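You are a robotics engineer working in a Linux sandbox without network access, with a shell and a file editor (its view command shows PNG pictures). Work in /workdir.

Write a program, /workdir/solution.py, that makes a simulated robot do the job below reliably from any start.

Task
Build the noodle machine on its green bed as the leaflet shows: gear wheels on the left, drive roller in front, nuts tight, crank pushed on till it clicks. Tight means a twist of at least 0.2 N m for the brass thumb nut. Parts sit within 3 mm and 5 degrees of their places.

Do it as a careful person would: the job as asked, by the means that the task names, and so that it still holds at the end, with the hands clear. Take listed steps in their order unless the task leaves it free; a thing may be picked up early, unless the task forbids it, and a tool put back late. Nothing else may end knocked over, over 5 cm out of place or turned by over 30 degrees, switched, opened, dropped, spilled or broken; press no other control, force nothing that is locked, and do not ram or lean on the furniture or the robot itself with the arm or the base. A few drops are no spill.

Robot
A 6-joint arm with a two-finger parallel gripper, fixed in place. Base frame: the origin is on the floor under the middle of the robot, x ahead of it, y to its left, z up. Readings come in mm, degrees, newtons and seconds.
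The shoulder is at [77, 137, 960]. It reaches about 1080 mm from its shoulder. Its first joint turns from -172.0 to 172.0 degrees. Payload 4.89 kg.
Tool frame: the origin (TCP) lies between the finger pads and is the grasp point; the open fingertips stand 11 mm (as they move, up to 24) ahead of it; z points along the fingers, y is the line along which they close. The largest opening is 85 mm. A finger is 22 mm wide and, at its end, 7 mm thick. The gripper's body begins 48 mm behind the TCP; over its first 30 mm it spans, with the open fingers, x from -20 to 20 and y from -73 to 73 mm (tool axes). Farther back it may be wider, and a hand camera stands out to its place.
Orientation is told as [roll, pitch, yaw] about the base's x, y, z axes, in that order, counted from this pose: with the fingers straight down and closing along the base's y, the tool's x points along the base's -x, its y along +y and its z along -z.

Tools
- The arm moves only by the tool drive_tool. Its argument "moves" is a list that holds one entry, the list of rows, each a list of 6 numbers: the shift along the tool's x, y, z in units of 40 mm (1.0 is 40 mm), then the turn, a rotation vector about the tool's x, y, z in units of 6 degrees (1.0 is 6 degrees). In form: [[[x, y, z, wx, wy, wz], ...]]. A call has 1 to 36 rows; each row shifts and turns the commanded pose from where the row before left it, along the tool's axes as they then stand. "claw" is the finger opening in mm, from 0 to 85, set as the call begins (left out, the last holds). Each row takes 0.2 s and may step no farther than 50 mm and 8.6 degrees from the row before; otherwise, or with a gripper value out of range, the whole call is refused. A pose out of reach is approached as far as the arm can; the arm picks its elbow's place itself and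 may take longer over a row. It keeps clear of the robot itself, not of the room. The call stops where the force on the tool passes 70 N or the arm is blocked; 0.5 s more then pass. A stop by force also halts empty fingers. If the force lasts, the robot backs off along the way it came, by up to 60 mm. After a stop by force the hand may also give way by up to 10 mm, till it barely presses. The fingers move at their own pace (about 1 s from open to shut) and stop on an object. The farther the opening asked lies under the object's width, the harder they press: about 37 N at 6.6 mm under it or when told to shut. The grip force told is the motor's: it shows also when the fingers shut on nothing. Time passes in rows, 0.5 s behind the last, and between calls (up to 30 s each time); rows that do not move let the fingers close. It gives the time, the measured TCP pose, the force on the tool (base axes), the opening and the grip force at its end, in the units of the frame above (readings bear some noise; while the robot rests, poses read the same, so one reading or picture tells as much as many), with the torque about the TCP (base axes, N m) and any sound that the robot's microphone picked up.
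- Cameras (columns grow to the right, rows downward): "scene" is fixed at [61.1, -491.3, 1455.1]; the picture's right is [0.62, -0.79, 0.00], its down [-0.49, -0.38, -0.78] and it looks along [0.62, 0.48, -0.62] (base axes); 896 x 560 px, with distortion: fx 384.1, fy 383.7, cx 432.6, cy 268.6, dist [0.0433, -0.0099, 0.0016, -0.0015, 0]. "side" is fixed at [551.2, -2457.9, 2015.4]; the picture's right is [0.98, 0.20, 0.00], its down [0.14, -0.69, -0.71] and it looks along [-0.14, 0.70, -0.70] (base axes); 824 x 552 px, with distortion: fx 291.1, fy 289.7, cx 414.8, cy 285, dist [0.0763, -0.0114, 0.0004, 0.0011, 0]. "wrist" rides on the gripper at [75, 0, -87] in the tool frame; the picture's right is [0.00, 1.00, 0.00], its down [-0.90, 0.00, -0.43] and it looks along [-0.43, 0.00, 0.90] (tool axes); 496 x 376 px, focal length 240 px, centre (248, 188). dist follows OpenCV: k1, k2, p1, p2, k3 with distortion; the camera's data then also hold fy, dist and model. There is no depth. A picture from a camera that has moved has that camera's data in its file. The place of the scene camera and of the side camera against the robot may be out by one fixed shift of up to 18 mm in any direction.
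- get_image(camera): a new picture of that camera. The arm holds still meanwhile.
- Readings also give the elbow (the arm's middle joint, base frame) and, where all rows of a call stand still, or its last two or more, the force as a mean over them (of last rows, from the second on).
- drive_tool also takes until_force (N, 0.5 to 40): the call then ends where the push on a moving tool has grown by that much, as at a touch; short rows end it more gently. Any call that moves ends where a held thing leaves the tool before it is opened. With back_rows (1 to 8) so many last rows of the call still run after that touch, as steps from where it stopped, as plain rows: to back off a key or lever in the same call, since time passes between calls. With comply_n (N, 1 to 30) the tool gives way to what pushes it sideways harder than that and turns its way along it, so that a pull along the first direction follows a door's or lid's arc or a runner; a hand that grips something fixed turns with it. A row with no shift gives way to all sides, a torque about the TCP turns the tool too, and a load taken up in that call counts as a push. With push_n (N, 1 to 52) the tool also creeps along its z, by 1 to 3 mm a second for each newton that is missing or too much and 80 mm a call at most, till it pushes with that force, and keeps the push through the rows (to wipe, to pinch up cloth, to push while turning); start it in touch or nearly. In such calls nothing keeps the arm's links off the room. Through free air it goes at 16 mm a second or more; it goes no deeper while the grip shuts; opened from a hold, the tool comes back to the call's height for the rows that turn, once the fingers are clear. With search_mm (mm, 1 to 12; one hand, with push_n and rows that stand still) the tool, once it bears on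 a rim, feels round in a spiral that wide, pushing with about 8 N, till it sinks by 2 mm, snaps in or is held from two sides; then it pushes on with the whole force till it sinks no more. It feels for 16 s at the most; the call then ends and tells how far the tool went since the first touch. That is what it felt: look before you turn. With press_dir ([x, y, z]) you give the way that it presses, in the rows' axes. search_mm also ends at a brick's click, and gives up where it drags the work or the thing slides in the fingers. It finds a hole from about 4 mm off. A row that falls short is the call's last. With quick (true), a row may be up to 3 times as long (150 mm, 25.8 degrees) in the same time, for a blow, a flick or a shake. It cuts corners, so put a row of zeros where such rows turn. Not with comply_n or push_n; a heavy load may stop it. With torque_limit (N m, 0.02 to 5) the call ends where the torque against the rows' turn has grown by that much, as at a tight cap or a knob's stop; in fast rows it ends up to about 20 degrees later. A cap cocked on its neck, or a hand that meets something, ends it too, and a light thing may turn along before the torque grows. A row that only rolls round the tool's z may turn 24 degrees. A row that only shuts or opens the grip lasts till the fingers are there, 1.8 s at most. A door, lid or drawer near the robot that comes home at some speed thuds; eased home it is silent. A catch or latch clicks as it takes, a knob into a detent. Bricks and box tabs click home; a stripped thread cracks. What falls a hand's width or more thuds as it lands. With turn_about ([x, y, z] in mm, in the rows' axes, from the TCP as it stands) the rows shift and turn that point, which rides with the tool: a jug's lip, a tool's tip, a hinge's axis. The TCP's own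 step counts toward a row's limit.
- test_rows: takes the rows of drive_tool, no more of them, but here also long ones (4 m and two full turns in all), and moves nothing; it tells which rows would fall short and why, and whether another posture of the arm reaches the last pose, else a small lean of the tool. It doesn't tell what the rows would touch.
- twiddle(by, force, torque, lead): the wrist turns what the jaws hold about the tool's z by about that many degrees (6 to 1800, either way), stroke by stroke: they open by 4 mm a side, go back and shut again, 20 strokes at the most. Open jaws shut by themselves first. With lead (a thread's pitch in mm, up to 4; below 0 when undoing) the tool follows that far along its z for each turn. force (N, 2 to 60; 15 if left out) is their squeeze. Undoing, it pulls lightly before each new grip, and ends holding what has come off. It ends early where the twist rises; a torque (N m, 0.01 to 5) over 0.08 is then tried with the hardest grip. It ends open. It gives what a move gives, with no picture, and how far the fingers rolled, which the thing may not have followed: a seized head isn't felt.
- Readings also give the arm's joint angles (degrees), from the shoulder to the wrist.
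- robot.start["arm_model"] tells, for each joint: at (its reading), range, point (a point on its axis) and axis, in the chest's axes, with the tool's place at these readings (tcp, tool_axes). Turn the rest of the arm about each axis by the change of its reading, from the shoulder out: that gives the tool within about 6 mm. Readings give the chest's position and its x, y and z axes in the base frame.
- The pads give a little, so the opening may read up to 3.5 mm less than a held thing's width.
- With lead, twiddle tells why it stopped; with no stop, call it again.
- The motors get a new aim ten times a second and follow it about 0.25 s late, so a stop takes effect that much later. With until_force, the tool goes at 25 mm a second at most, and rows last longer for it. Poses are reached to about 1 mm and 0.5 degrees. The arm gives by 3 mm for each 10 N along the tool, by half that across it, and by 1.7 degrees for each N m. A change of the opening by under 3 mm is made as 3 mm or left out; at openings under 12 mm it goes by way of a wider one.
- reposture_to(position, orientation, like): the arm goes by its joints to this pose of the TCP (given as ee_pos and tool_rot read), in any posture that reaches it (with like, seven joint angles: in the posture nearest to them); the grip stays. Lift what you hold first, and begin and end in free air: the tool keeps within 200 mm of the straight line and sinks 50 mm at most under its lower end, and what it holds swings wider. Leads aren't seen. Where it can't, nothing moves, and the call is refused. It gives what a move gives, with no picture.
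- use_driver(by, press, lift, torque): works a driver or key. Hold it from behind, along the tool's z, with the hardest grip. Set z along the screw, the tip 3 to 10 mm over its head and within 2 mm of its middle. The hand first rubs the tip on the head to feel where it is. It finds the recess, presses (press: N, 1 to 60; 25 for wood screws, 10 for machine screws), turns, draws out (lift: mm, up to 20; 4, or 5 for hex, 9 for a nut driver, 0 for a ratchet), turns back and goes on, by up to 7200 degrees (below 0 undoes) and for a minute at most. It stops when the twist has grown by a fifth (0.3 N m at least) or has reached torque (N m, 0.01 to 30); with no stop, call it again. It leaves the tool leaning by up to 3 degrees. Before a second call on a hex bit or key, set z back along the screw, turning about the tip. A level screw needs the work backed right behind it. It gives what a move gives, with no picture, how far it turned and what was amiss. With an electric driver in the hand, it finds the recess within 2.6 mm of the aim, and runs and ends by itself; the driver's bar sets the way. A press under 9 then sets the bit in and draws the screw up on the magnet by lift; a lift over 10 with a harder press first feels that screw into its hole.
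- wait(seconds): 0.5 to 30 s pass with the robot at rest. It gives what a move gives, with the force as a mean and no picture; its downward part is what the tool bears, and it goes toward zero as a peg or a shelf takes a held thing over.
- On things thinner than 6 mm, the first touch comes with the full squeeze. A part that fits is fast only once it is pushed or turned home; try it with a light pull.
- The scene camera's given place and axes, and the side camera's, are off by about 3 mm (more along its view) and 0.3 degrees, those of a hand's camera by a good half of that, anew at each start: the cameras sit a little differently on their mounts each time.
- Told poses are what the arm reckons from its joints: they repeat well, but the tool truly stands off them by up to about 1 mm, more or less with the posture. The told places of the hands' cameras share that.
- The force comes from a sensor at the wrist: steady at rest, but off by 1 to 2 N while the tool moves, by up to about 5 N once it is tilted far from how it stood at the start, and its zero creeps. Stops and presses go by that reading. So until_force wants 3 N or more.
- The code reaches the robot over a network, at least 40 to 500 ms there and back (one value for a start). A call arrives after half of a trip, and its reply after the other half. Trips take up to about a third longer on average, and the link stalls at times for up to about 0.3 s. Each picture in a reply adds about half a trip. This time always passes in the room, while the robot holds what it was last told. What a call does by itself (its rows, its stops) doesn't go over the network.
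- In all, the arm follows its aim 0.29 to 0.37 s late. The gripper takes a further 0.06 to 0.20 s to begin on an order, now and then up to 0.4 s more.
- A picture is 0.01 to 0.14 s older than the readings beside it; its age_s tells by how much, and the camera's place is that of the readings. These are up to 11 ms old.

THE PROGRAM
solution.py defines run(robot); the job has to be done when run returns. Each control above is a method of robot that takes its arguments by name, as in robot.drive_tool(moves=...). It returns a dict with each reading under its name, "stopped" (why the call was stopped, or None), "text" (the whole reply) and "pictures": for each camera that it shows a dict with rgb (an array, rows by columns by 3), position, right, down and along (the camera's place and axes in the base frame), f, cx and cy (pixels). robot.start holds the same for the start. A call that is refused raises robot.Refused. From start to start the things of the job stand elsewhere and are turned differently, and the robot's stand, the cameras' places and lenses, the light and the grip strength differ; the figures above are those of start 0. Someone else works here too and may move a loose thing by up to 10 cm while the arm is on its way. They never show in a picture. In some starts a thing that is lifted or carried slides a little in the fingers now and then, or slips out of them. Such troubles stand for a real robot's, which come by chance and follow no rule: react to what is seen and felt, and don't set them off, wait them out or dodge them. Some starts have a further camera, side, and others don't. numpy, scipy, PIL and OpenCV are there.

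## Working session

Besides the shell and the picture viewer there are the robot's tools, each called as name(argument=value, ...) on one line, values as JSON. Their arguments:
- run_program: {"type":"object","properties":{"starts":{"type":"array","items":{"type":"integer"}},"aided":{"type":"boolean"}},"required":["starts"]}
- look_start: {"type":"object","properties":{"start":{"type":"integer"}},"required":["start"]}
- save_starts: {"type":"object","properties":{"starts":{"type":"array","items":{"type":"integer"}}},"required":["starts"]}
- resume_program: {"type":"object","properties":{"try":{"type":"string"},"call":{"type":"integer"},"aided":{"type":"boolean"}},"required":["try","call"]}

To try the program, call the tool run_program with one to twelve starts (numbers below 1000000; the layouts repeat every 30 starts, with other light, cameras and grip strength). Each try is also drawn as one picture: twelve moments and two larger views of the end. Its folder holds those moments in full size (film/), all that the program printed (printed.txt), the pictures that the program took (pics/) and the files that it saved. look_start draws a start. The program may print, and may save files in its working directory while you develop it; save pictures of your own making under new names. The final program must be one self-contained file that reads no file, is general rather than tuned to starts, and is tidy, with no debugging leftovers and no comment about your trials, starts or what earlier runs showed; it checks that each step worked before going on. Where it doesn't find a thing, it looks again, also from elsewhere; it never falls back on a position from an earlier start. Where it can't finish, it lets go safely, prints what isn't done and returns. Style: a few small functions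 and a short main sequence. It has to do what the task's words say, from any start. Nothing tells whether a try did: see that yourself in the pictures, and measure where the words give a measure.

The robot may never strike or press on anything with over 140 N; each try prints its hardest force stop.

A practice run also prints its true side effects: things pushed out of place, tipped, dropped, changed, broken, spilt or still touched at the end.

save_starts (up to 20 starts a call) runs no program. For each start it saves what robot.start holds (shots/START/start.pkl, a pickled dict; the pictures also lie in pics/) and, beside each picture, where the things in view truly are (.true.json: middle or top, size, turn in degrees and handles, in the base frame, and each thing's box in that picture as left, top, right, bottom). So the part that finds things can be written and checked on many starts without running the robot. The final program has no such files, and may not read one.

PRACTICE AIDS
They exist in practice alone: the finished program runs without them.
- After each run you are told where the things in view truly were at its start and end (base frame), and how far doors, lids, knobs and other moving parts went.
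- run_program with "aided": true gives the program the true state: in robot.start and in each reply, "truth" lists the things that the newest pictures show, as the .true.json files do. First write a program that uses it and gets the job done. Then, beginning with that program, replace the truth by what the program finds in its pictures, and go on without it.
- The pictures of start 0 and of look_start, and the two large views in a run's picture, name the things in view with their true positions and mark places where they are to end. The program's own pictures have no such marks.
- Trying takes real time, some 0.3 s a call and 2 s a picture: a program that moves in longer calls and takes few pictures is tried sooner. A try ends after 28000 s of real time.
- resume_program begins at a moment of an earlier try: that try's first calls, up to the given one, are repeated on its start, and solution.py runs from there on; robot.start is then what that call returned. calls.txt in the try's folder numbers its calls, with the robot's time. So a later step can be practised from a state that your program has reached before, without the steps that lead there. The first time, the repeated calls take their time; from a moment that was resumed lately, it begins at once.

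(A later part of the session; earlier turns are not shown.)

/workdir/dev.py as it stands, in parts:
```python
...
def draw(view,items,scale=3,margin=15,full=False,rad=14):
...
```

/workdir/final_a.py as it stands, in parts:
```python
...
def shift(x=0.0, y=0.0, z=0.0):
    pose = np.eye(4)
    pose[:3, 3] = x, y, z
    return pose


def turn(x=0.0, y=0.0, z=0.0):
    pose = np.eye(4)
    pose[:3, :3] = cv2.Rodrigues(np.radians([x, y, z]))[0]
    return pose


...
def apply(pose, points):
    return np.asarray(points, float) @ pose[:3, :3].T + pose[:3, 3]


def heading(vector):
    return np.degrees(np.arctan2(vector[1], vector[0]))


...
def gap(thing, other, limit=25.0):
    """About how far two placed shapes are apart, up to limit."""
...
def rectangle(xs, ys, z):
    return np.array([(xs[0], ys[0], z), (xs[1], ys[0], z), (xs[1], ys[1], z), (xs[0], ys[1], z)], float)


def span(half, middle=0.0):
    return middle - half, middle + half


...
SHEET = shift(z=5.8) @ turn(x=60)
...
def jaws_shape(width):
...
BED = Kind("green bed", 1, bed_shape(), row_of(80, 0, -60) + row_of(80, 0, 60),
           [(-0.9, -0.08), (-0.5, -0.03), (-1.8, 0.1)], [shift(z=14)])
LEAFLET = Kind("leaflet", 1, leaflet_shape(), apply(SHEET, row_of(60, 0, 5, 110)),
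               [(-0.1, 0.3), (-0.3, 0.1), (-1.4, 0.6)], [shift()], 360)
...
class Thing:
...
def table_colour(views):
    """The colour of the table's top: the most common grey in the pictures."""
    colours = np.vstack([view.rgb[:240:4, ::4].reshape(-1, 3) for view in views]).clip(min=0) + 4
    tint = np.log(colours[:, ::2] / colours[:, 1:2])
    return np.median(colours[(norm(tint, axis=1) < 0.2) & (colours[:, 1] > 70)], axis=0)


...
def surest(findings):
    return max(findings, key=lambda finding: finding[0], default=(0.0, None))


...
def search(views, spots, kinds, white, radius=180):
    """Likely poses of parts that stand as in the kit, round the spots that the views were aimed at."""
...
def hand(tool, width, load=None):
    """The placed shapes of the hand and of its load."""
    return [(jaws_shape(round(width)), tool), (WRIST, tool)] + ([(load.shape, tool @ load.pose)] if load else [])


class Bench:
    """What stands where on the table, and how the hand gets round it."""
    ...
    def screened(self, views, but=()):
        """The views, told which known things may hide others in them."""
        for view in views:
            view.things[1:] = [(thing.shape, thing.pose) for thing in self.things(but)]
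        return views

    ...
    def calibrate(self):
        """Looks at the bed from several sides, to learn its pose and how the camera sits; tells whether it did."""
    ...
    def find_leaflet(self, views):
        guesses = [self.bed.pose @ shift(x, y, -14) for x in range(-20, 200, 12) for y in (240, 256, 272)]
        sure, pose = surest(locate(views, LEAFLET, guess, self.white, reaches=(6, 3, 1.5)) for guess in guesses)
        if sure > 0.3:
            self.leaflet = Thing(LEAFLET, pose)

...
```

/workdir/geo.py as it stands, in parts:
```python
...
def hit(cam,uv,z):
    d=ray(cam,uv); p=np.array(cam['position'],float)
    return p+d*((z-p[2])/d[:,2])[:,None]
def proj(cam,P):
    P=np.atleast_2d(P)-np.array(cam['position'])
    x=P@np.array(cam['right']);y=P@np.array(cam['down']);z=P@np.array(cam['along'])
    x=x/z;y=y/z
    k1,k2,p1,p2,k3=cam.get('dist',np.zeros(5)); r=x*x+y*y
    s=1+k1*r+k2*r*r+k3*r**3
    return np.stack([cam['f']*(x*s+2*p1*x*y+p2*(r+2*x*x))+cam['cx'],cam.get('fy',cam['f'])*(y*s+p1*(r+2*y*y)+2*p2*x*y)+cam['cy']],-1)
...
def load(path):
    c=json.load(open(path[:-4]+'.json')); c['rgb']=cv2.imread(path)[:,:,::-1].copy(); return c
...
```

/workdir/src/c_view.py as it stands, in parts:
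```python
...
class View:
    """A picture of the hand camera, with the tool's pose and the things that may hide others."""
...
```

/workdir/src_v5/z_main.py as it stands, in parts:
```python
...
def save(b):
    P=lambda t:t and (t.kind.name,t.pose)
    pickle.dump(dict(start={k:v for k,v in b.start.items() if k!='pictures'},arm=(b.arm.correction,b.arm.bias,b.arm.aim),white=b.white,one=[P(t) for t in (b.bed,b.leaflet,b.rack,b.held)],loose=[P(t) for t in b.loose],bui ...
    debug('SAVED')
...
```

```bash
cd /workdir; cat src/d_search.py
```

```text
# ---------------------------------------------------------------- finding things

CELL, BINS = 2.5, 12
UPRIGHT, ASKEW = (8, 8, 0.5, 0.01, 0.01, 6), (8, 8, 8, 8, 8, 8)
TILTS = [(0, 0), (0, 10), (0, -10), (0, 20), (0, -20), (18, 0), (-18, 0)]


class Thing:
    def __init__(self, kind, pose):
        self.kind, self.shape, self.pose = kind, kind.shape, pose


def table_colour(views):
    """The colour of the table's top: the most common grey in the pictures."""
    colours = np.vstack([view.rgb[:240:4, ::4].reshape(-1, 3) for view in views]).clip(min=0) + 4
    tint = np.log(colours[:, ::2] / colours[:, 1:2])
    return np.median(colours[(norm(tint, axis=1) < 0.2) & (colours[:, 1] > 70)], axis=0)


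def likeness(colours, white, kind):
    """How well colours suit a kind of part, from 0 to 1."""
    logs = np.log((colours.clip(min=0) + 4) / white)
    traits = np.stack([logs[..., 0] - logs[..., 1], logs[..., 2] - logs[..., 1], logs.mean(axis=-1)], axis=-1)
    beyond = np.maximum(kind.colour[0] - traits, traits - kind.colour[1]).clip(min=0) / (0.05, 0.05, 0.2)
    return np.exp(-(beyond ** 2).sum(axis=-1)).astype(np.float32)


class Plan:
    """A picture as it looks laid on level planes, on a square grid round a centre."""

    def __init__(self, view, centre, radius):
        self.view, self.levels = view, {}
        ticks = np.arange(-radius - 130, radius + 131, CELL)
        self.grid = np.stack(np.meshgrid(ticks + centre[0], ticks + centre[1]), axis=-1)
        self.rim = int(130 / CELL)

    def level(self, z):
        """The colours at height z, and for each direction how much they look like an edge."""
        z = 4 * round(z / 4)
        if z not in self.levels:
            pixels = self.view.project(np.dstack([self.grid, np.full(self.grid.shape[:2], z)]))
            colours = self.view.sample(pixels) * self.view.inside(pixels)[..., None]
            dx, dy = (cv2.Sobel(colours, cv2.CV_32F, *order) / 8 for order in ((1, 0), (0, 1)))
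            xx, xy, yy = (dx * dx).mean(axis=2), (dx * dy).mean(axis=2), (dy * dy).mean(axis=2)
            edges = []
            for angle in np.arange(BINS) * np.pi / BINS:
                c, s = float(np.cos(angle)), float(np.sin(angle))
                across = xx * s * s - 2 * xy * s * c + yy * c * c
                edge = across / (4 * (xx + yy) - 3 * across + 16)
                edge = (edge + cv2.dilate(edge, np.ones((3, 3)))) / 2
                edges.append(edge - 0.6 * cv2.blur(edge, (11, 11)))
            self.levels[z] = colours, edges
        return self.levels[z]

    def shifted(self, image, offset):
        x, y = np.rint(offset[:2] / CELL).astype(int).clip(-self.rim, self.rim) + self.rim
        size = len(image) - 2 * self.rim
        return image[y:y + size, x:x + size]

    def sweep(self, kind, rest, white, count):
        """The poses at which the top edges and the colour of a kind of part fit best, with their scores."""
        rest = shift(z=TABLE) @ rest
        points, tangents = top_edges(kind.shape, rest)
        spots = apply(rest, kind.spots)
        suits = likeness(self.level(spots[:, 2].mean())[0], white, kind)
        period = kind.period if rest[2, 2] > 0.9 else 360
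        yaws = np.arange(0, period or 1, 400 / np.ptp(points[:, :2], axis=0).max())
        best = np.zeros(self.shifted(suits, np.zeros(2)).shape, np.float32)
        best_yaw = best.copy()
        for yaw in yaws:
            bins = np.rint((heading(tangents.T) + yaw) * BINS / 180).astype(int) % BINS
            score = sum(self.shifted(self.level(p[2])[1][k], p) for p, k in zip(apply(turn(z=yaw), points), bins))
            score *= sum(self.shifted(suits, p) for p in apply(turn(z=yaw), spots)) / len(spots) / len(points)
            best_yaw[score > best] = yaw
            best = np.maximum(best, score)
        rows, columns = np.nonzero((best == cv2.dilate(best, np.ones((7, 7)))) & (best > 0.1))
        order = np.argsort(-best[rows, columns])[:count]
        return [(best[r, c], shift(*self.grid[r + self.rim, c + self.rim]) @ turn(z=best_yaw[r, c]) @ rest)
                for r, c in zip(rows[order], columns[order])]


def top_edges(shape, rest):
    """Some sixty points of the level edges that show from anywhere above a thing at rest."""
    back = inv(rest)
    points, tangents = shape.edges(apply(back, (0.1, 0.1, 1e5)), every=True)
    tangents = tangents @ rest[:3, :3].T
    keep = np.abs(tangents[:, 2]) < 0.5
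    for i, j in CORNERS:
        keep &= ~shape.hides(points, apply(back, (2e4 * i, 2e4 * j, 1e5)), 1.0)
    every = np.flatnonzero(keep)[::max(1, keep.sum() // 60)]
    return apply(rest, points[every]), tangents[every]


def level(pose):
    """The pose at the same place with the base's axes."""
    return shift(*pose[:3, 3])


def fit(views, things, sigmas=UPRIGHT, reaches=(4, 3, 2, 1.5), frame=None):
    """The move of a group of things that fits the pictures best, and how sure that is, from 0 to 1.

    The sigmas count along and about the axes of frame, else of the base, at the first thing.
    """
    frame = level(things[0].pose) if frame is None else frame
    local = [(thing.shape, inv(frame) @ thing.pose) for thing in things]
    step, share, count = settle(
        lambda step: [(view, shape, frame @ nudge(step) @ pose) for view in views for shape, pose in local],
        sigmas, reaches)
    enough = 0.3 * len(things[0].shape.edges(1e3 * EZ, every=True)[0])
    return frame @ nudge(step) @ inv(frame), share * min(1.0, count / enough)


def is_lying_nut(kind, pose):
    return kind is NUT and abs(pose[2, 2]) < 0.7


def on_its_side(pose):
    """The poses of a nut that lies on its side, turned any way, where another pose has it."""
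    foot = *apply(pose, (0, 0, 10))[:2], apply(pose, NUT.shape.cloud)[:, 2].min()
    return [shift(*foot) @ turn(z=yaw) @ NUT.rests[1] @ shift(z=-10) for yaw in range(0, 360, 20)]


def locate(views, kind, guess, white, sigmas=UPRIGHT, reaches=(4, 3, 2, 1.5)):
    """How sure it is, by edges and colour, that a part lies near a guess, and its pose."""
    views = [view for view in views if view.shows(apply(guess, kind.spots)).mean() > 0.3]
    views = sorted(views, key=lambda view: norm(view.pose[:3, 3] - guess[:3, 3]))[:4]
    if not views:
        return 0.0, guess
    if is_lying_nut(kind, guess):
        move, sure = fit([silhouette(view, tuple(white)) for view in views], [Thing(kind, guess)], sigmas, reaches)
        sure *= 0.8  # a contour alone proves less than all the edges
    else:
        move, sure = fit(views, [Thing(kind, guess)], sigmas, reaches)
    spots = apply(move @ guess, kind.spots)
    colours = np.vstack([view.sample(view.project(spots)[None])[0][view.shows(spots)] for view in views])
    return sure * min(1.0, 1.4 * likeness(colours, white, kind).sum() / max(len(colours), 1)), move @ guess


def surest(findings):
    return max(findings, key=lambda finding: finding[0], default=(0.0, None))


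def around(pose, size):
    """The pose and its four level neighbours."""
    return [pose @ shift(x * size, y * size) for x, y in ((0, 0), (1, 0), (-1, 0), (0, 1), (0, -1))]


def level_axes(pose):
    """The two axes of a pose that are nearest to level, laid level."""
    return [unit(pose[:3, axis] * (1, 1, 0)) for axis in sorted(np.argsort(np.abs(pose[2, :3]))[:2])]


def rivals(kind, pose):
    """Further poses to start a fit from: long edges slide along themselves, and a wall's foot passes for a rim."""
    if is_lying_nut(kind, pose):
        return on_its_side(pose)
    (u, v), ticks = level_axes(pose), range(-20, 21, 5)
    return [shift(*a * u + b * v) @ pose for a in ticks for b in ticks if kind.shape.gleaming or not a * b]


def likeliest(attempt, guess, others):
    """The outcome of a fit from a guess, unless that is in doubt and one from another pose is clearly surer."""
    first = attempt(guess)
    if first[0] > 0.72:
        return first
    second = surest(map(attempt, others))
    return second if second[0] > max(first[0] + 0.08, 0.42) else first


def best_first(findings):
    return sorted(findings, key=lambda finding: -finding[0])


def search(views, spots, kinds, white, radius=180):
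    """Likely poses of parts that stand as in the kit, round the spots that the views were aimed at."""
    guesses = []
    for view, spot in zip(views, spots):
        plan = Plan(view, spot, radius)
        for kind in kinds:
            guesses += [(kind, guess) for _, guess in plan.sweep(kind, kind.rests[0], white, kind.count + 2)
                        if all(norm(between(guess, other) / (1, 1, 1, 1, 1, 2)) > 4
                               for same, other in guesses if same is kind)]
    return best_first((*locate(views, kind, guess, white), kind) for kind, guess in guesses)


def lies_plain(kind, pose):
    """Whether a part lies on the table in one of its rests."""
    return any(norm((pose[2] - way[2] - (0, 0, 0, TABLE)) / (1, 1, 1, 60)) < 0.03 for way in kind.ways)


def search_fallen(views, spots, kind, white, radius, hover):
    """Likely poses of a part that may lie any way, plain ones first; hover(pose) is its distance from a support."""
    guesses, findings = [], []
    propped = [turn(y=pitch) @ rest for pitch, rest in itertools.product((26, -26), kind.rests)
               if abs(rest[2, 0]) < 0.5 and kind is not NUT]
    for view, spot in zip(views, spots):
        plan = Plan(view, spot, radius)
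        guesses += [(score, pose, view) for lift, rest in itertools.product(range(0, 111, 22), kind.rests + propped)
                    for score, pose in plan.sweep(kind, shift(z=lift) @ rest, white, kind.count + 2)
                    if view.shows(apply(pose, kind.spots)).mean() > 0.5 and -8 < hover(pose) < 15]
    for _, pose, _ in guesses:
        if lies_plain(kind, pose):
            sure, pose = locate(views, kind, pose, white)
            findings.append((sure + 0.05, pose))
    for _, pose, view in best_first(guesses)[:14]:
        middle, (u, v) = apply(pose, kind.shape.middle), level_axes(pose)
        for nearer, (roll, pitch) in itertools.product((-11, 0, 11), TILTS):
            place = middle + nearer * unit(view.pose[:3, 3] - middle)
            guess = shift(*place) @ turn(*roll * u + pitch * v) @ shift(*-middle) @ pose
            if abs(hover(guess)) < 9:
                sure, guess = locate(views, kind, guess, white, ASKEW, (6, 4, 2, 1.5))
                findings.append((sure - abs(roll) / 500, guess))
    for _, pose in best_first(findings)[:5] if kind is NUT else ():
        findings.append(surest(locate(views, kind, guess, white, (8, 8, 2, 0.01, 0.01, 10), (6, 4, 2, 2))
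                               for guess in on_its_side(pose)))
    return best_first(findings)
```

```bash
cd /workdir; cat > d54.py <<'E'
from dev import *
def setup(d):
    fs=[f for f in sorted(glob.glob(d+'/pics/*_wrist.png')) if '/000_' not in f]
    P=[load(f) for f in fs[:12]]
    class A:
        correction=np.eye(4); bias=np.zeros(3)
    b=Bench(A); it=iter(P)
    def look(*a):
        v=View(next(it),A.correction); v.things=[(jaws_shape(85),v.tool)]; return v
    b.look_at=look
    view=look(); b.white=table_colour([view])
    sure,pose,*_=surest(search([view],[np.array([620.,0,0])],[BED],b.white,420))
    if sure<0.55: return None,None
    b.bed=Thing(BED,pose if pose[:2,1]@pose[:2,3]>0 else pose@turn(z=180))
    b.calibrate()
    views=b.screened([look() for _ in range(7)])
    return b,views
if __name__=='__main__':
    d='runs/033_start109'
    b,views=setup(d)
    b.find_leaflet(views)
    print(b.leaflet and b.leaflet.pose)
    v=View(load(d+'/pics/578_wrist.png'),b.arm.correction)
    print(v.tool)
    if b.leaflet:
        for dz in (-15,0,30,60,90,120):
            print(dz,[gap(p,(LEAFLET.shape,b.leaflet.pose),100) for p in hand(shift(z=dz)@v.tool,13)])
        ims=[draw(View(load(d+f'/pics/{n}_wrist.png'),b.arm.correction),[(LEAFLET.shape,b.leaflet.pose)],2,full=True) for n in ('564','566','568','570')]
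        cv2.imwrite('v/a.png',np.vstack([np.hstack(ims[:2]),np.hstack(ims[2:])]))
E
python3 d54.py
```

```text
[0] cal [-0.37 -0.07  2.45  0.09 -0.28 -0.03] 0.79 [463.85 219.56 753.83] 0.15 [128.49 131.95 130.03] [0. 0. 0.]
[0] leaflet 0.75 [ 60.15 258.21 -14.86]
[[ -0.01   1.     0.   722.22]
 [ -1.    -0.01  -0.   160.07]
 [ -0.    -0.     1.   738.97]
 [  0.     0.     0.     1.  ]]
[[  0.33  -0.94   0.   847.7 ]
 [ -0.94  -0.33   0.01 460.09]
 [ -0.01  -0.    -1.   805.  ]
 [  0.     0.     0.     1.  ]]
-15 [np.float64(40.40575858306943), np.float64(23.798921732215234)]
0 [np.float64(42.11194207331738), np.float64(19.13776947340395)]
30 [np.float64(44.71110806055728), np.float64(7.810799273954359)]
60 [np.float64(48.12347504105307), np.float64(-2.4771421403134384)]
90 [np.float64(49.577193682485586), np.float64(-7.479268673838277)]
120 [np.float64(51.665434074124335), np.float64(-1.849184255446687)]
```

```bash
cd /workdir; python3 - <<'E'
from PIL import Image, ImageDraw
im=Image.new('RGB',(1984,1500))
for i,n in enumerate((564,566,568,570)):
    p=Image.open(f'runs/033_start109/pics/{n:03d}_wrist.png').convert('RGB').rotate(180).resize((992,752),Image.BICUBIC)
    im.paste(p,((i%2)*992,(i//2)*752))
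im.save('/tmp/a.png')
E
cat shots/19/pics/000_scene.true.json | head -c 3000; echo; cat geo.py
```

```text
{"time_s": 0.0, "things": [{"name": "flour pan", "centre": [634.0, 176.0, 751.0], "size": [108.0, 139.0, 22.0], "yaw": 172.0, "tilt": 0, "foot_top_z": [740.0, 762.0], "box": [669, 289, 748, 344]}, {"name": "side cheek", "centre": [364.0, 117.0, 768.0], "size": [120.0, 20.0, 55.0], "yaw": 156.0, "tilt": 0, "foot_top_z": [740.0, 795.0], "box": [538, 289, 605, 334]}, {"name": "bearing block", "centre": [401.0, 33.0, 760.0], "size": [120.0, 20.0, 40.0], "yaw": 1.0, "tilt": 0, "foot_top_z": [740.0, 780.0], "box": [560, 329, 635, 359]}, {"name": "top bar", "centre": [400.0, -17.0, 752.0], "size": [120.0, 20.0, 25.0], "yaw": 3.0, "tilt": 0, "foot_top_z": [740.0, 765.0], "box": [562, 359, 637, 379]}, {"name": "side cheek", "centre": [579.0, 29.0, 768.0], "size": [120.0, 20.0, 55.0], "yaw": -13.0, "tilt": 0, "foot_top_z": [740.0, 795.0], "box": [662, 330, 754, 379]}, {"name": "bearing block", "centre": [673.0, 23.0, 760.0], "size": [120.0, 20.0, 40.0], "yaw": -88.0, "tilt": 0, "foot_top_z": [740.0, 780.0], "box": [742, 334, 800, 402]}, {"name": "top bar", "centre": [577.0, -30.0, 752.0], "size": [120.0, 20.0, 25.0], "yaw": 4.0, "tilt": 0, "foot_top_z": [740.0, 765.0], "box": [672, 377, 758, 397]}, {"name": "noodle comb", "centre": [403.0, 494.0, 773.0], "size": [152.0, 6.0, 29.0], "yaw": -117.0, "tilt": 0, "foot_top_z": [759.0, 788.0], "box": [559, 215, 583, 239]}, {"name": "noodle comb", "centre": [432.0, 479.0, 773.0], "size": [152.0, 6.0, 29.0], "yaw": -117.0, "tilt": 0, "foot_top_z": [759.0, 788.0], "box": [571, 218, 594, 242]}, {"name": "grooved roller", "centre": [469.0, 466.0, 780.0], "size": [25.0, 25.0, 167.0], "yaw": -27.0, "tilt": 90, "foot_top_z": [765.0, 795.0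], "box": [585, 218, 614, 247]}, {"name": "grooved roller", "centre": [509.0, 445.0, 780.0], "size": [25.0, 25.0, 167.0], "yaw": -27.0, "tilt": 90, "foot_top_z": [765.0, 795.0], "box": [603, 222, 631, 252]}, {"name": "long drive roller", "centre": [549.0, 415.0, 780.0], "size": [35.0, 35.0, 184.0], "yaw": -27.0, "tilt": 90, "foot_top_z": [759.0, 800.0], "box": [623, 224, 653, 261]}, {"name": "short smooth roller", "centre": [601.0, 398.0, 780.0], "size": [35.0, 35.0, 167.0], "yaw": -27.0, "tilt": 90, "foot_top_z": [759.0, 800.0], "box": [646, 230, 676, 265]}, {"name": "dough hopper", "centre": [799.0, 443.0, 760.0], "size": [154.0, 56.0, 40.0], "yaw": -161.0, "tilt": 0, "foot_top_z": [740.0, 780.0], "box": [705, 240, 752, 266]}, {"name": "brass thumb nut", "centre": [301.0, -5.0, 748.0], "size": [26.0, 26.0, 16.0], "yaw": -98.0, "tilt": 0, "foot_top_z": [740.0, 756.0], "box": [532, 349, 547, 364]}, {"name": "brass thumb nut", "centre": [424.0, -115.0, 748.0], "size": [26.0, 26.0, 16.0], "yaw": -101.0, "tilt": 0, "foot_top_z": [740.0, 756.0], "box": [617, 405, 637, 424]}]}
import numpy as np, cv2, json, pickle
from scipy.spatial.transform import Rotation as Rot
def ray(cam,uv):
    uv=np.atleast_2d(np.asarray(uv,float))
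    K=np.array([[cam['f'],0,cam['cx']],[0,cam.get('fy',cam['f']),cam['cy']],[0,0,1]])
    n=cv2.undistortPoints(uv[:,None],K,np.array(cam.get('dist',np.zeros(5)),float))[:,0]
    return n[:,:1]*np.array(cam['right'])+n[:,1:]*np.array(cam['down'])+np.array(cam['along'])
def hit(cam,uv,z):
    d=ray(cam,uv); p=np.array(cam['position'],float)
    return p+d*((z-p[2])/d[:,2])[:,None]
def proj(cam,P):
    P=np.atleast_2d(P)-np.array(cam['position'])
    x=P@np.array(cam['right']);y=P@np.array(cam['down']);z=P@np.array(cam['along'])
    x=x/z;y=y/z
    k1,k2,p1,p2,k3=cam.get('dist',np.zeros(5)); r=x*x+y*y
    s=1+k1*r+k2*r*r+k3*r**3
    return np.stack([cam['f']*(x*s+2*p1*x*y+p2*(r+2*x*x))+cam['cx'],cam.get('fy',cam['f'])*(y*s+p1*(r+2*y*y)+2*p2*x*y)+cam['cy']],-1)
def tri(obs):
    A=np.zeros((3,3));b=np.zeros(3)
    for cam,uv in obs:
        d=ray(cam,uv)[0];d/=np.linalg.norm(d);M=np.eye(3)-np.outer(d,d);A+=M;b+=M@np.array(cam['position'])
    return np.linalg.solve(A,b)
def load(path):
    c=json.load(open(path[:-4]+'.json')); c['rgb']=cv2.imread(path)[:,:,::-1].copy(); return c
def start(s): return pickle.load(open(f'/workdir/shots/{s}/start.pkl','rb'))
```

View /workdir/runs/033_start108/pics/000_scene.png

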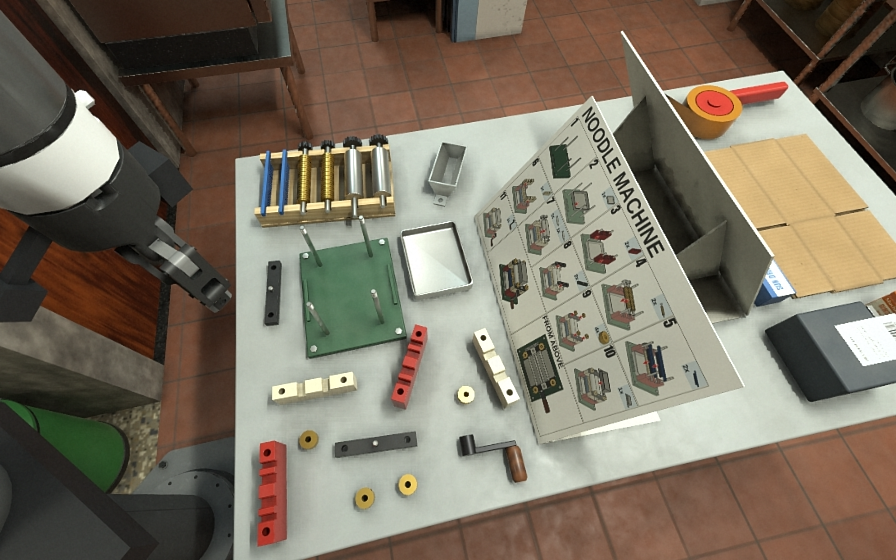

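```bash
cd /workdir; cat > d55.py <<'E'
from d54 import *
import geo
d='runs/033_start108'
b,views=setup(d); b.find_leaflet(views)
cam=load(d+'/pics/000_scene.png')
P=geo.hit(cam,[(591,97),(744,387),(622,33),(773,258)],1007)
print('bed frame',apply(inv(b.bed.pose),P)); print('leaflet frame',apply(inv(b.leaflet.pose),P))
P=geo.hit(cam,[(750,315),(660,421),(540,441),(476,225)],742); print(apply(inv(b.leaflet.pose),P))
ims=[cv2.resize(v.rgb[::-1,::-1,::-1].clip(0,255).astype(np.uint8),None,fx=1,fy=1) for v in views]+[cv2.imread(d+'/pics/002_wrist.png')[::-1,::-1]]
cv2.imwrite('v/a.png',np.vstack([np.hstack(ims[:4]),np.hstack(ims[4:])]))
E
python3 d55.py; python3 - <<'E'
import json,glob,numpy as np
for s in range(30):
    T={}
    for c in ['scene','wrist','side']:
        try: t=json.load(open(f'/workdir/shots/{s}/pics/000_{c}.true.json'))
        except: continue
        for x in t['things']: T[x['name']]=x
    print(s,[ (k,v['centre'],v['yaw']) for k,v in T.items() if k in('dough hopper','crank') or 'eaf' in k or 'bed' in k])
E
```

```text
[0] cal [ 0.14 -0.48  3.65  0.08 -0.05 -0.  ] 0.9 [ 589.74 -208.78  754.05] -44.91 [166.44 166.89 153.33] [0. 0. 0.]
[0] leaflet 0.63 [ 93.27 253.28 -13.4 ]
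bed frame [[-124.64  412.04  252.93]
 [ 300.81  399.23  252.92]
 [-250.74  515.29  252.92]
 [ 174.28  512.37  252.92]]
leaflet frame [[-223.41  150.92  266.33]
 [ 202.23  153.24  266.32]
 [-353.1   249.63  266.32]
 [  71.75  261.81  266.31]]
[[  65.05  421.49    1.3 ]
 [ 202.61  194.77    1.31]
 [ 198.23    3.7     1.33]
 [-204.17   -1.51    1.33]]
0 [('dough hopper', [1065.0, -174.0, 760.0], 104.0)]
1 [('dough hopper', [792.0, 581.0, 760.0], 56.0)]
2 [('dough hopper', [1060.0, -105.0, 760.0], 63.0)]
3 [('dough hopper', [1101.0, -219.0, 760.0], 65.0)]
4 [('dough hopper', [690.0, 463.0, 760.0], -162.0)]
5 [('dough hopper', [1027.0, -287.0, 760.0], -85.0)]
6 [('dough hopper', [1020.0, -130.0, 760.0], -174.0)]
7 [('dough hopper', [944.0, 6.0, 760.0], -133.0)]
8 [('dough hopper', [770.0, 477.0, 760.0], 71.0)]
9 [('dough hopper', [1064.0, -101.0, 760.0], -130.0)]
10 [('dough hopper', [896.0, -191.0, 760.0], -133.0)]
11 [('dough hopper', [815.0, 508.0, 760.0], -167.0)]
12 [('dough hopper', [1037.0, -161.0, 760.0], 121.0)]
13 [('dough hopper', [786.0, 543.0, 760.0], 178.0)]
14 [('dough hopper', [937.0, -100.0, 760.0], -50.0)]
15 [('dough hopper', [968.0, -329.0, 760.0], -139.0)]
16 [('dough hopper', [951.0, -185.0, 760.0], 87.0)]
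17 [('dough hopper', [988.0, -148.0, 760.0], 3.0)]
18 [('dough hopper', [914.0, -209.0, 760.0], 19.0)]
19 [('dough hopper', [799.0, 443.0, 760.0], -161.0)]
20 [('dough hopper', [992.0, -45.0, 760.0], 120.0)]
21 [('dough hopper', [922.0, -237.0, 760.0], 69.0)]
22 [('dough hopper', [999.0, -118.0, 760.0], 88.0)]
23 [('dough hopper', [767.0, 516.0, 760.0], 8.0)]
24 [('dough hopper', [972.0, -239.0, 760.0], -139.0)]
25 [('dough hopper', [1014.0, -117.0, 760.0], 110.0)]
26 [('dough hopper', [804.0, 545.0, 760.0], 19.0)]
27 [('dough hopper', [952.0, -225.0, 760.0], 130.0)]
28 [('dough hopper', [1088.0, -190.0, 760.0], 178.0)]
29 [('dough hopper', [904.0, -199.0, 760.0], -63.0)]
```

View /workdir/v/a.png

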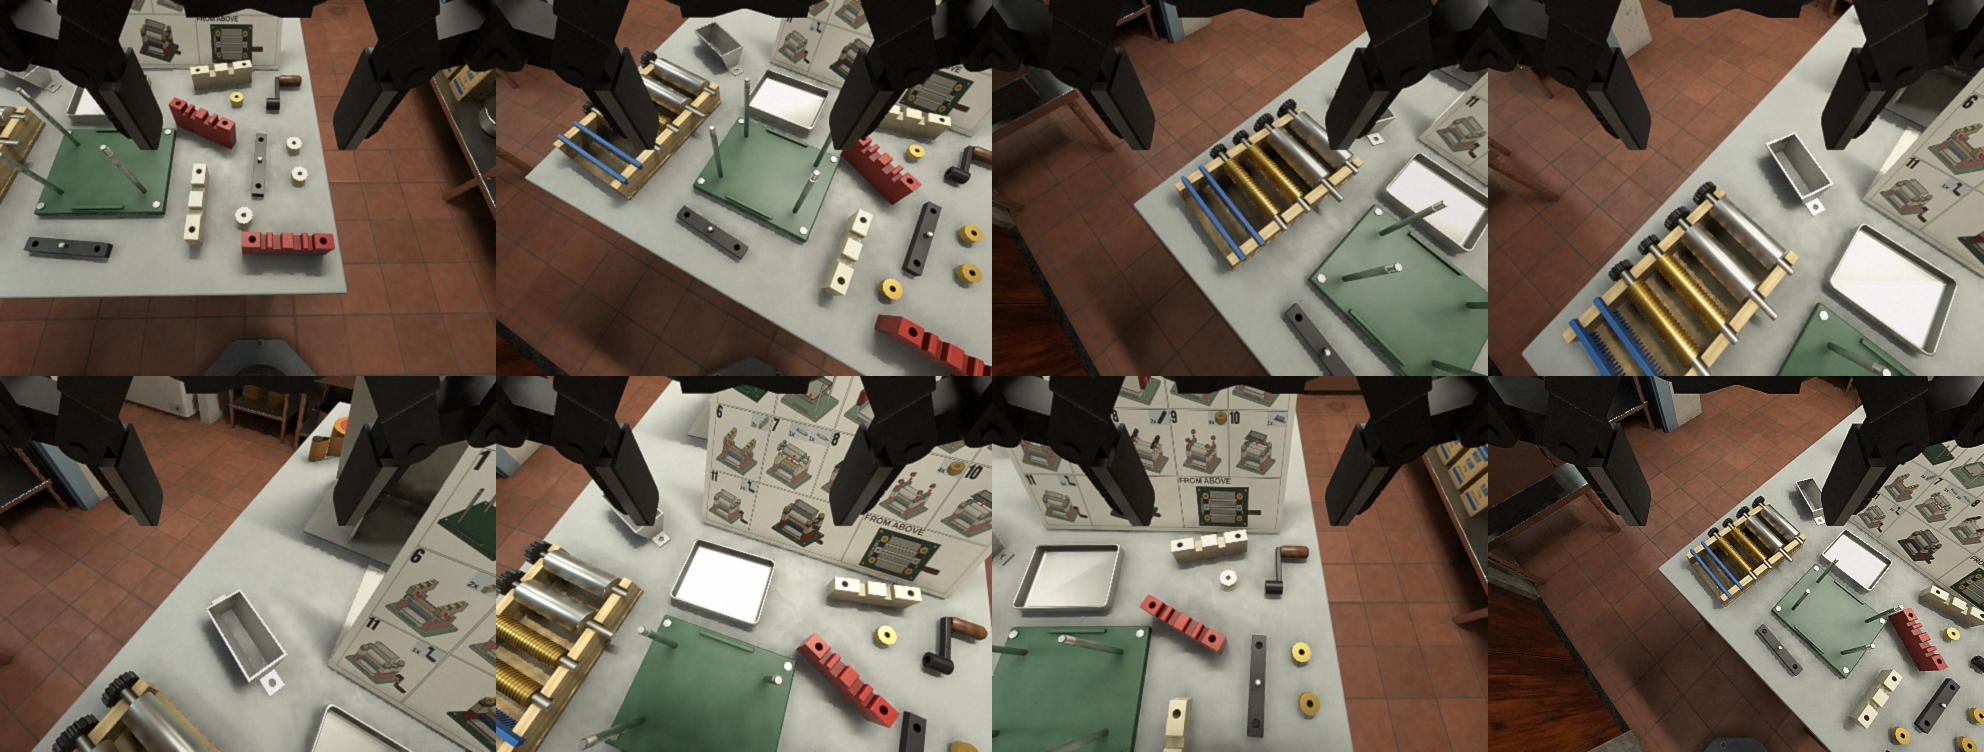

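```bash
cd /workdir; ls -d runs/* | tr '\n' ' ' | sed 's/runs\///g'; cat > d56.py <<'E'
from d54 import *
import geo,re
out={}
ds={}
for d in sorted(glob.glob('runs/*_start*')):
    if int(d[5:8])>=20 and os.path.exists(d+'/pics/000_scene.png') and len(glob.glob(d+'/pics/*_wrist.png'))>100: ds[int(d.split('start')[1].split('_')[0])%30]=d
for k,d in sorted(ds.items()):
    try:
        b,views=setup(d)
        if not b: print(k,d,'no bed'); continue
        b.find_leaflet(views)
        out[k]=(d,b.bed.pose,b.leaflet.pose,b.arm.correction,b.white)
    except Exception as e: print(k,d,e)
pickle.dump(out,open('leaf.pkl','wb'))
E
timeout 550 python3 d56.py | grep -v cal
```

```text
002_start1 004_start0 005_start0 006_start0 007_start0 008_start0 008_start1 008_start2 008_start3 009_start0 010_start0 011_start0 012_start0 012_start1 013_start0 014_start0 015_start0 016_start0 017_start0 018_start0 019_start0 020_start0 021_start0 022_start0 023_start1 023_start2 023_start3 023_start4 023_start5 023_start6 024_start10 024_start11 024_start12 024_start13 024_start14 024_start15 024_start16 024_start17 024_start18 024_start7 024_start8 024_start9 025_start19 025_start20 025_start21 025_start22 025_start23 025_start24 025_start25 025_start31 025_start33 025_start34 026_start1 026_start2 026_start3 026_start5 027_start10 027_start11 027_start12 027_start7 027_start8 027_start9 028_start60 028_start61 028_start62 028_start64 028_start69 028_start70 028_start86 028_start87 028_start88 028_start89 029_start73 029_start74 029_start75 029_start76 029_start77 029_start78 029_start79 029_start80 030_start90 030_start91 030_start92 030_start93 030_start94 030_start95 030_start96 030_start97 031_start100 031_start90 031_start91 031_start97 031_start98 031_start99 032_start101 032_start102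 032_start103 032_start104 032_start99 033_start105 033_start106 033_start107 033_start108 033_start109 033_start110 033_start111 033_start112 033_start113 033_start114 [0] leaflet 0.77 [108.76 255.45 -13.88]
[0] leaflet 0.83 [ 60.18 256.9  -14.2 ]
[0] leaflet 0.89 [ 59.91 256.98 -14.04]
[0] leaflet 0.89 [ 60.02 257.16 -13.92]
[0] leaflet 0.82 [ 47.91 252.21 -14.84]
[0] leaflet 0.83 [ 59.96 259.28 -14.49]
[0] leaflet 0.87 [ 60.19 256.9  -14.01]
[0] leaflet 0.8 [ 59.92 256.58 -14.45]
[0] leaflet 0.82 [ 59.62 258.65 -14.16]
[0] leaflet 0.91 [ 59.04 241.77 -14.41]
[0] leaflet 0.77 [ 75.39 241.18 -13.56]
[0] leaflet 0.88 [ 47.29 245.24 -14.43]
[0] leaflet 0.85 [ 59.82 258.95 -14.55]
[0] leaflet 0.88 [ 59.88 257.26 -14.24]
[0] leaflet 0.86 [ 60.16 256.96 -13.85]
[0] leaflet 0.54 [114.38 251.5  -13.68]
[0] leaflet 0.81 [ 59.57 258.96 -14.33]
[0] leaflet 0.81 [ 59.91 258.37 -14.29]
[0] leaflet 0.63 [ 93.27 253.28 -13.4 ]
[0] leaflet 0.75 [ 60.15 258.21 -14.86]
[0] leaflet 0.8 [ 41.5  245.   -13.74]
[0] leaflet 0.82 [ 59.75 257.38 -14.24]
[0] leaflet 0.49 [ 60.29 256.36 -14.24]
[0] leaflet 0.87 [ 55.12 251.68 -14.57]
[0] leaflet 0.73 [ 83.3  257.5  -14.74]
[0] leaflet 0.84 [ 50.42 253.33 -14.17]
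[0] leaflet 0.71 [ 60.03 257.   -14.23]
[0] leaflet 0.86 [ 60.04 258.68 -14.16]
[0] leaflet 0.87 [ 78.68 251.45 -14.05]
[0] leaflet 0.9 [ 64.63 241.12 -14.23]
```

```bash
cd /workdir; cat > d57.py <<'E'
from dev import *
import geo
L=pickle.load(open('leaf.pkl','rb'))
T=[]
for k,(d,bed,leaf,_,_) in L.items():
    cam=load(d+'/pics/000_scene.png'); im=cv2.resize(cam['rgb'][:,:,::-1].copy(),None,fx=2,fy=2,interpolation=cv2.INTER_CUBIC)
    allp=[]
    for pose,col in((leaf,(0,255,0)),(bed@shift(-40,665,-14)@turn(z=180),(0,0,255))):
        c=apply(pose@SHEET,rectangle(span(211),(0,302),0))
        for a,b in zip(c,np.roll(c,1,0)):
            px=geo.proj(cam,np.linspace(a,b,10))*2; allp.append(px); cv2.polylines(im,[px.astype(np.int32)],False,col,2)
    a=np.vstack(allp); m=(a.min(0)+a.max(0))/2; r=np.ptp(a,axis=0).max()*0.62
    M=np.array([[330/(2*r),0,-(m[0]-r)*330/(2*r)],[0,330/(2*r),-(m[1]-r)*330/(2*r)]])
    t=cv2.warpAffine(cv2.GaussianBlur(im,(0,0),0.4*2*r/330),M,(330,330)); cv2.putText(t,f'{k} {heading((inv(bed)@leaf)[:3,0]):.0f}',(5,18),0,0.6,(0,255,255),2); T.append(t)
while len(T)%6: T.append(T[0]*0)
cv2.imwrite('v/a.png',np.vstack([np.hstack(T[i:i+6]) for i in range(0,len(T),6)]))
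E
python3 d57.py
```

```text
(no output)
```

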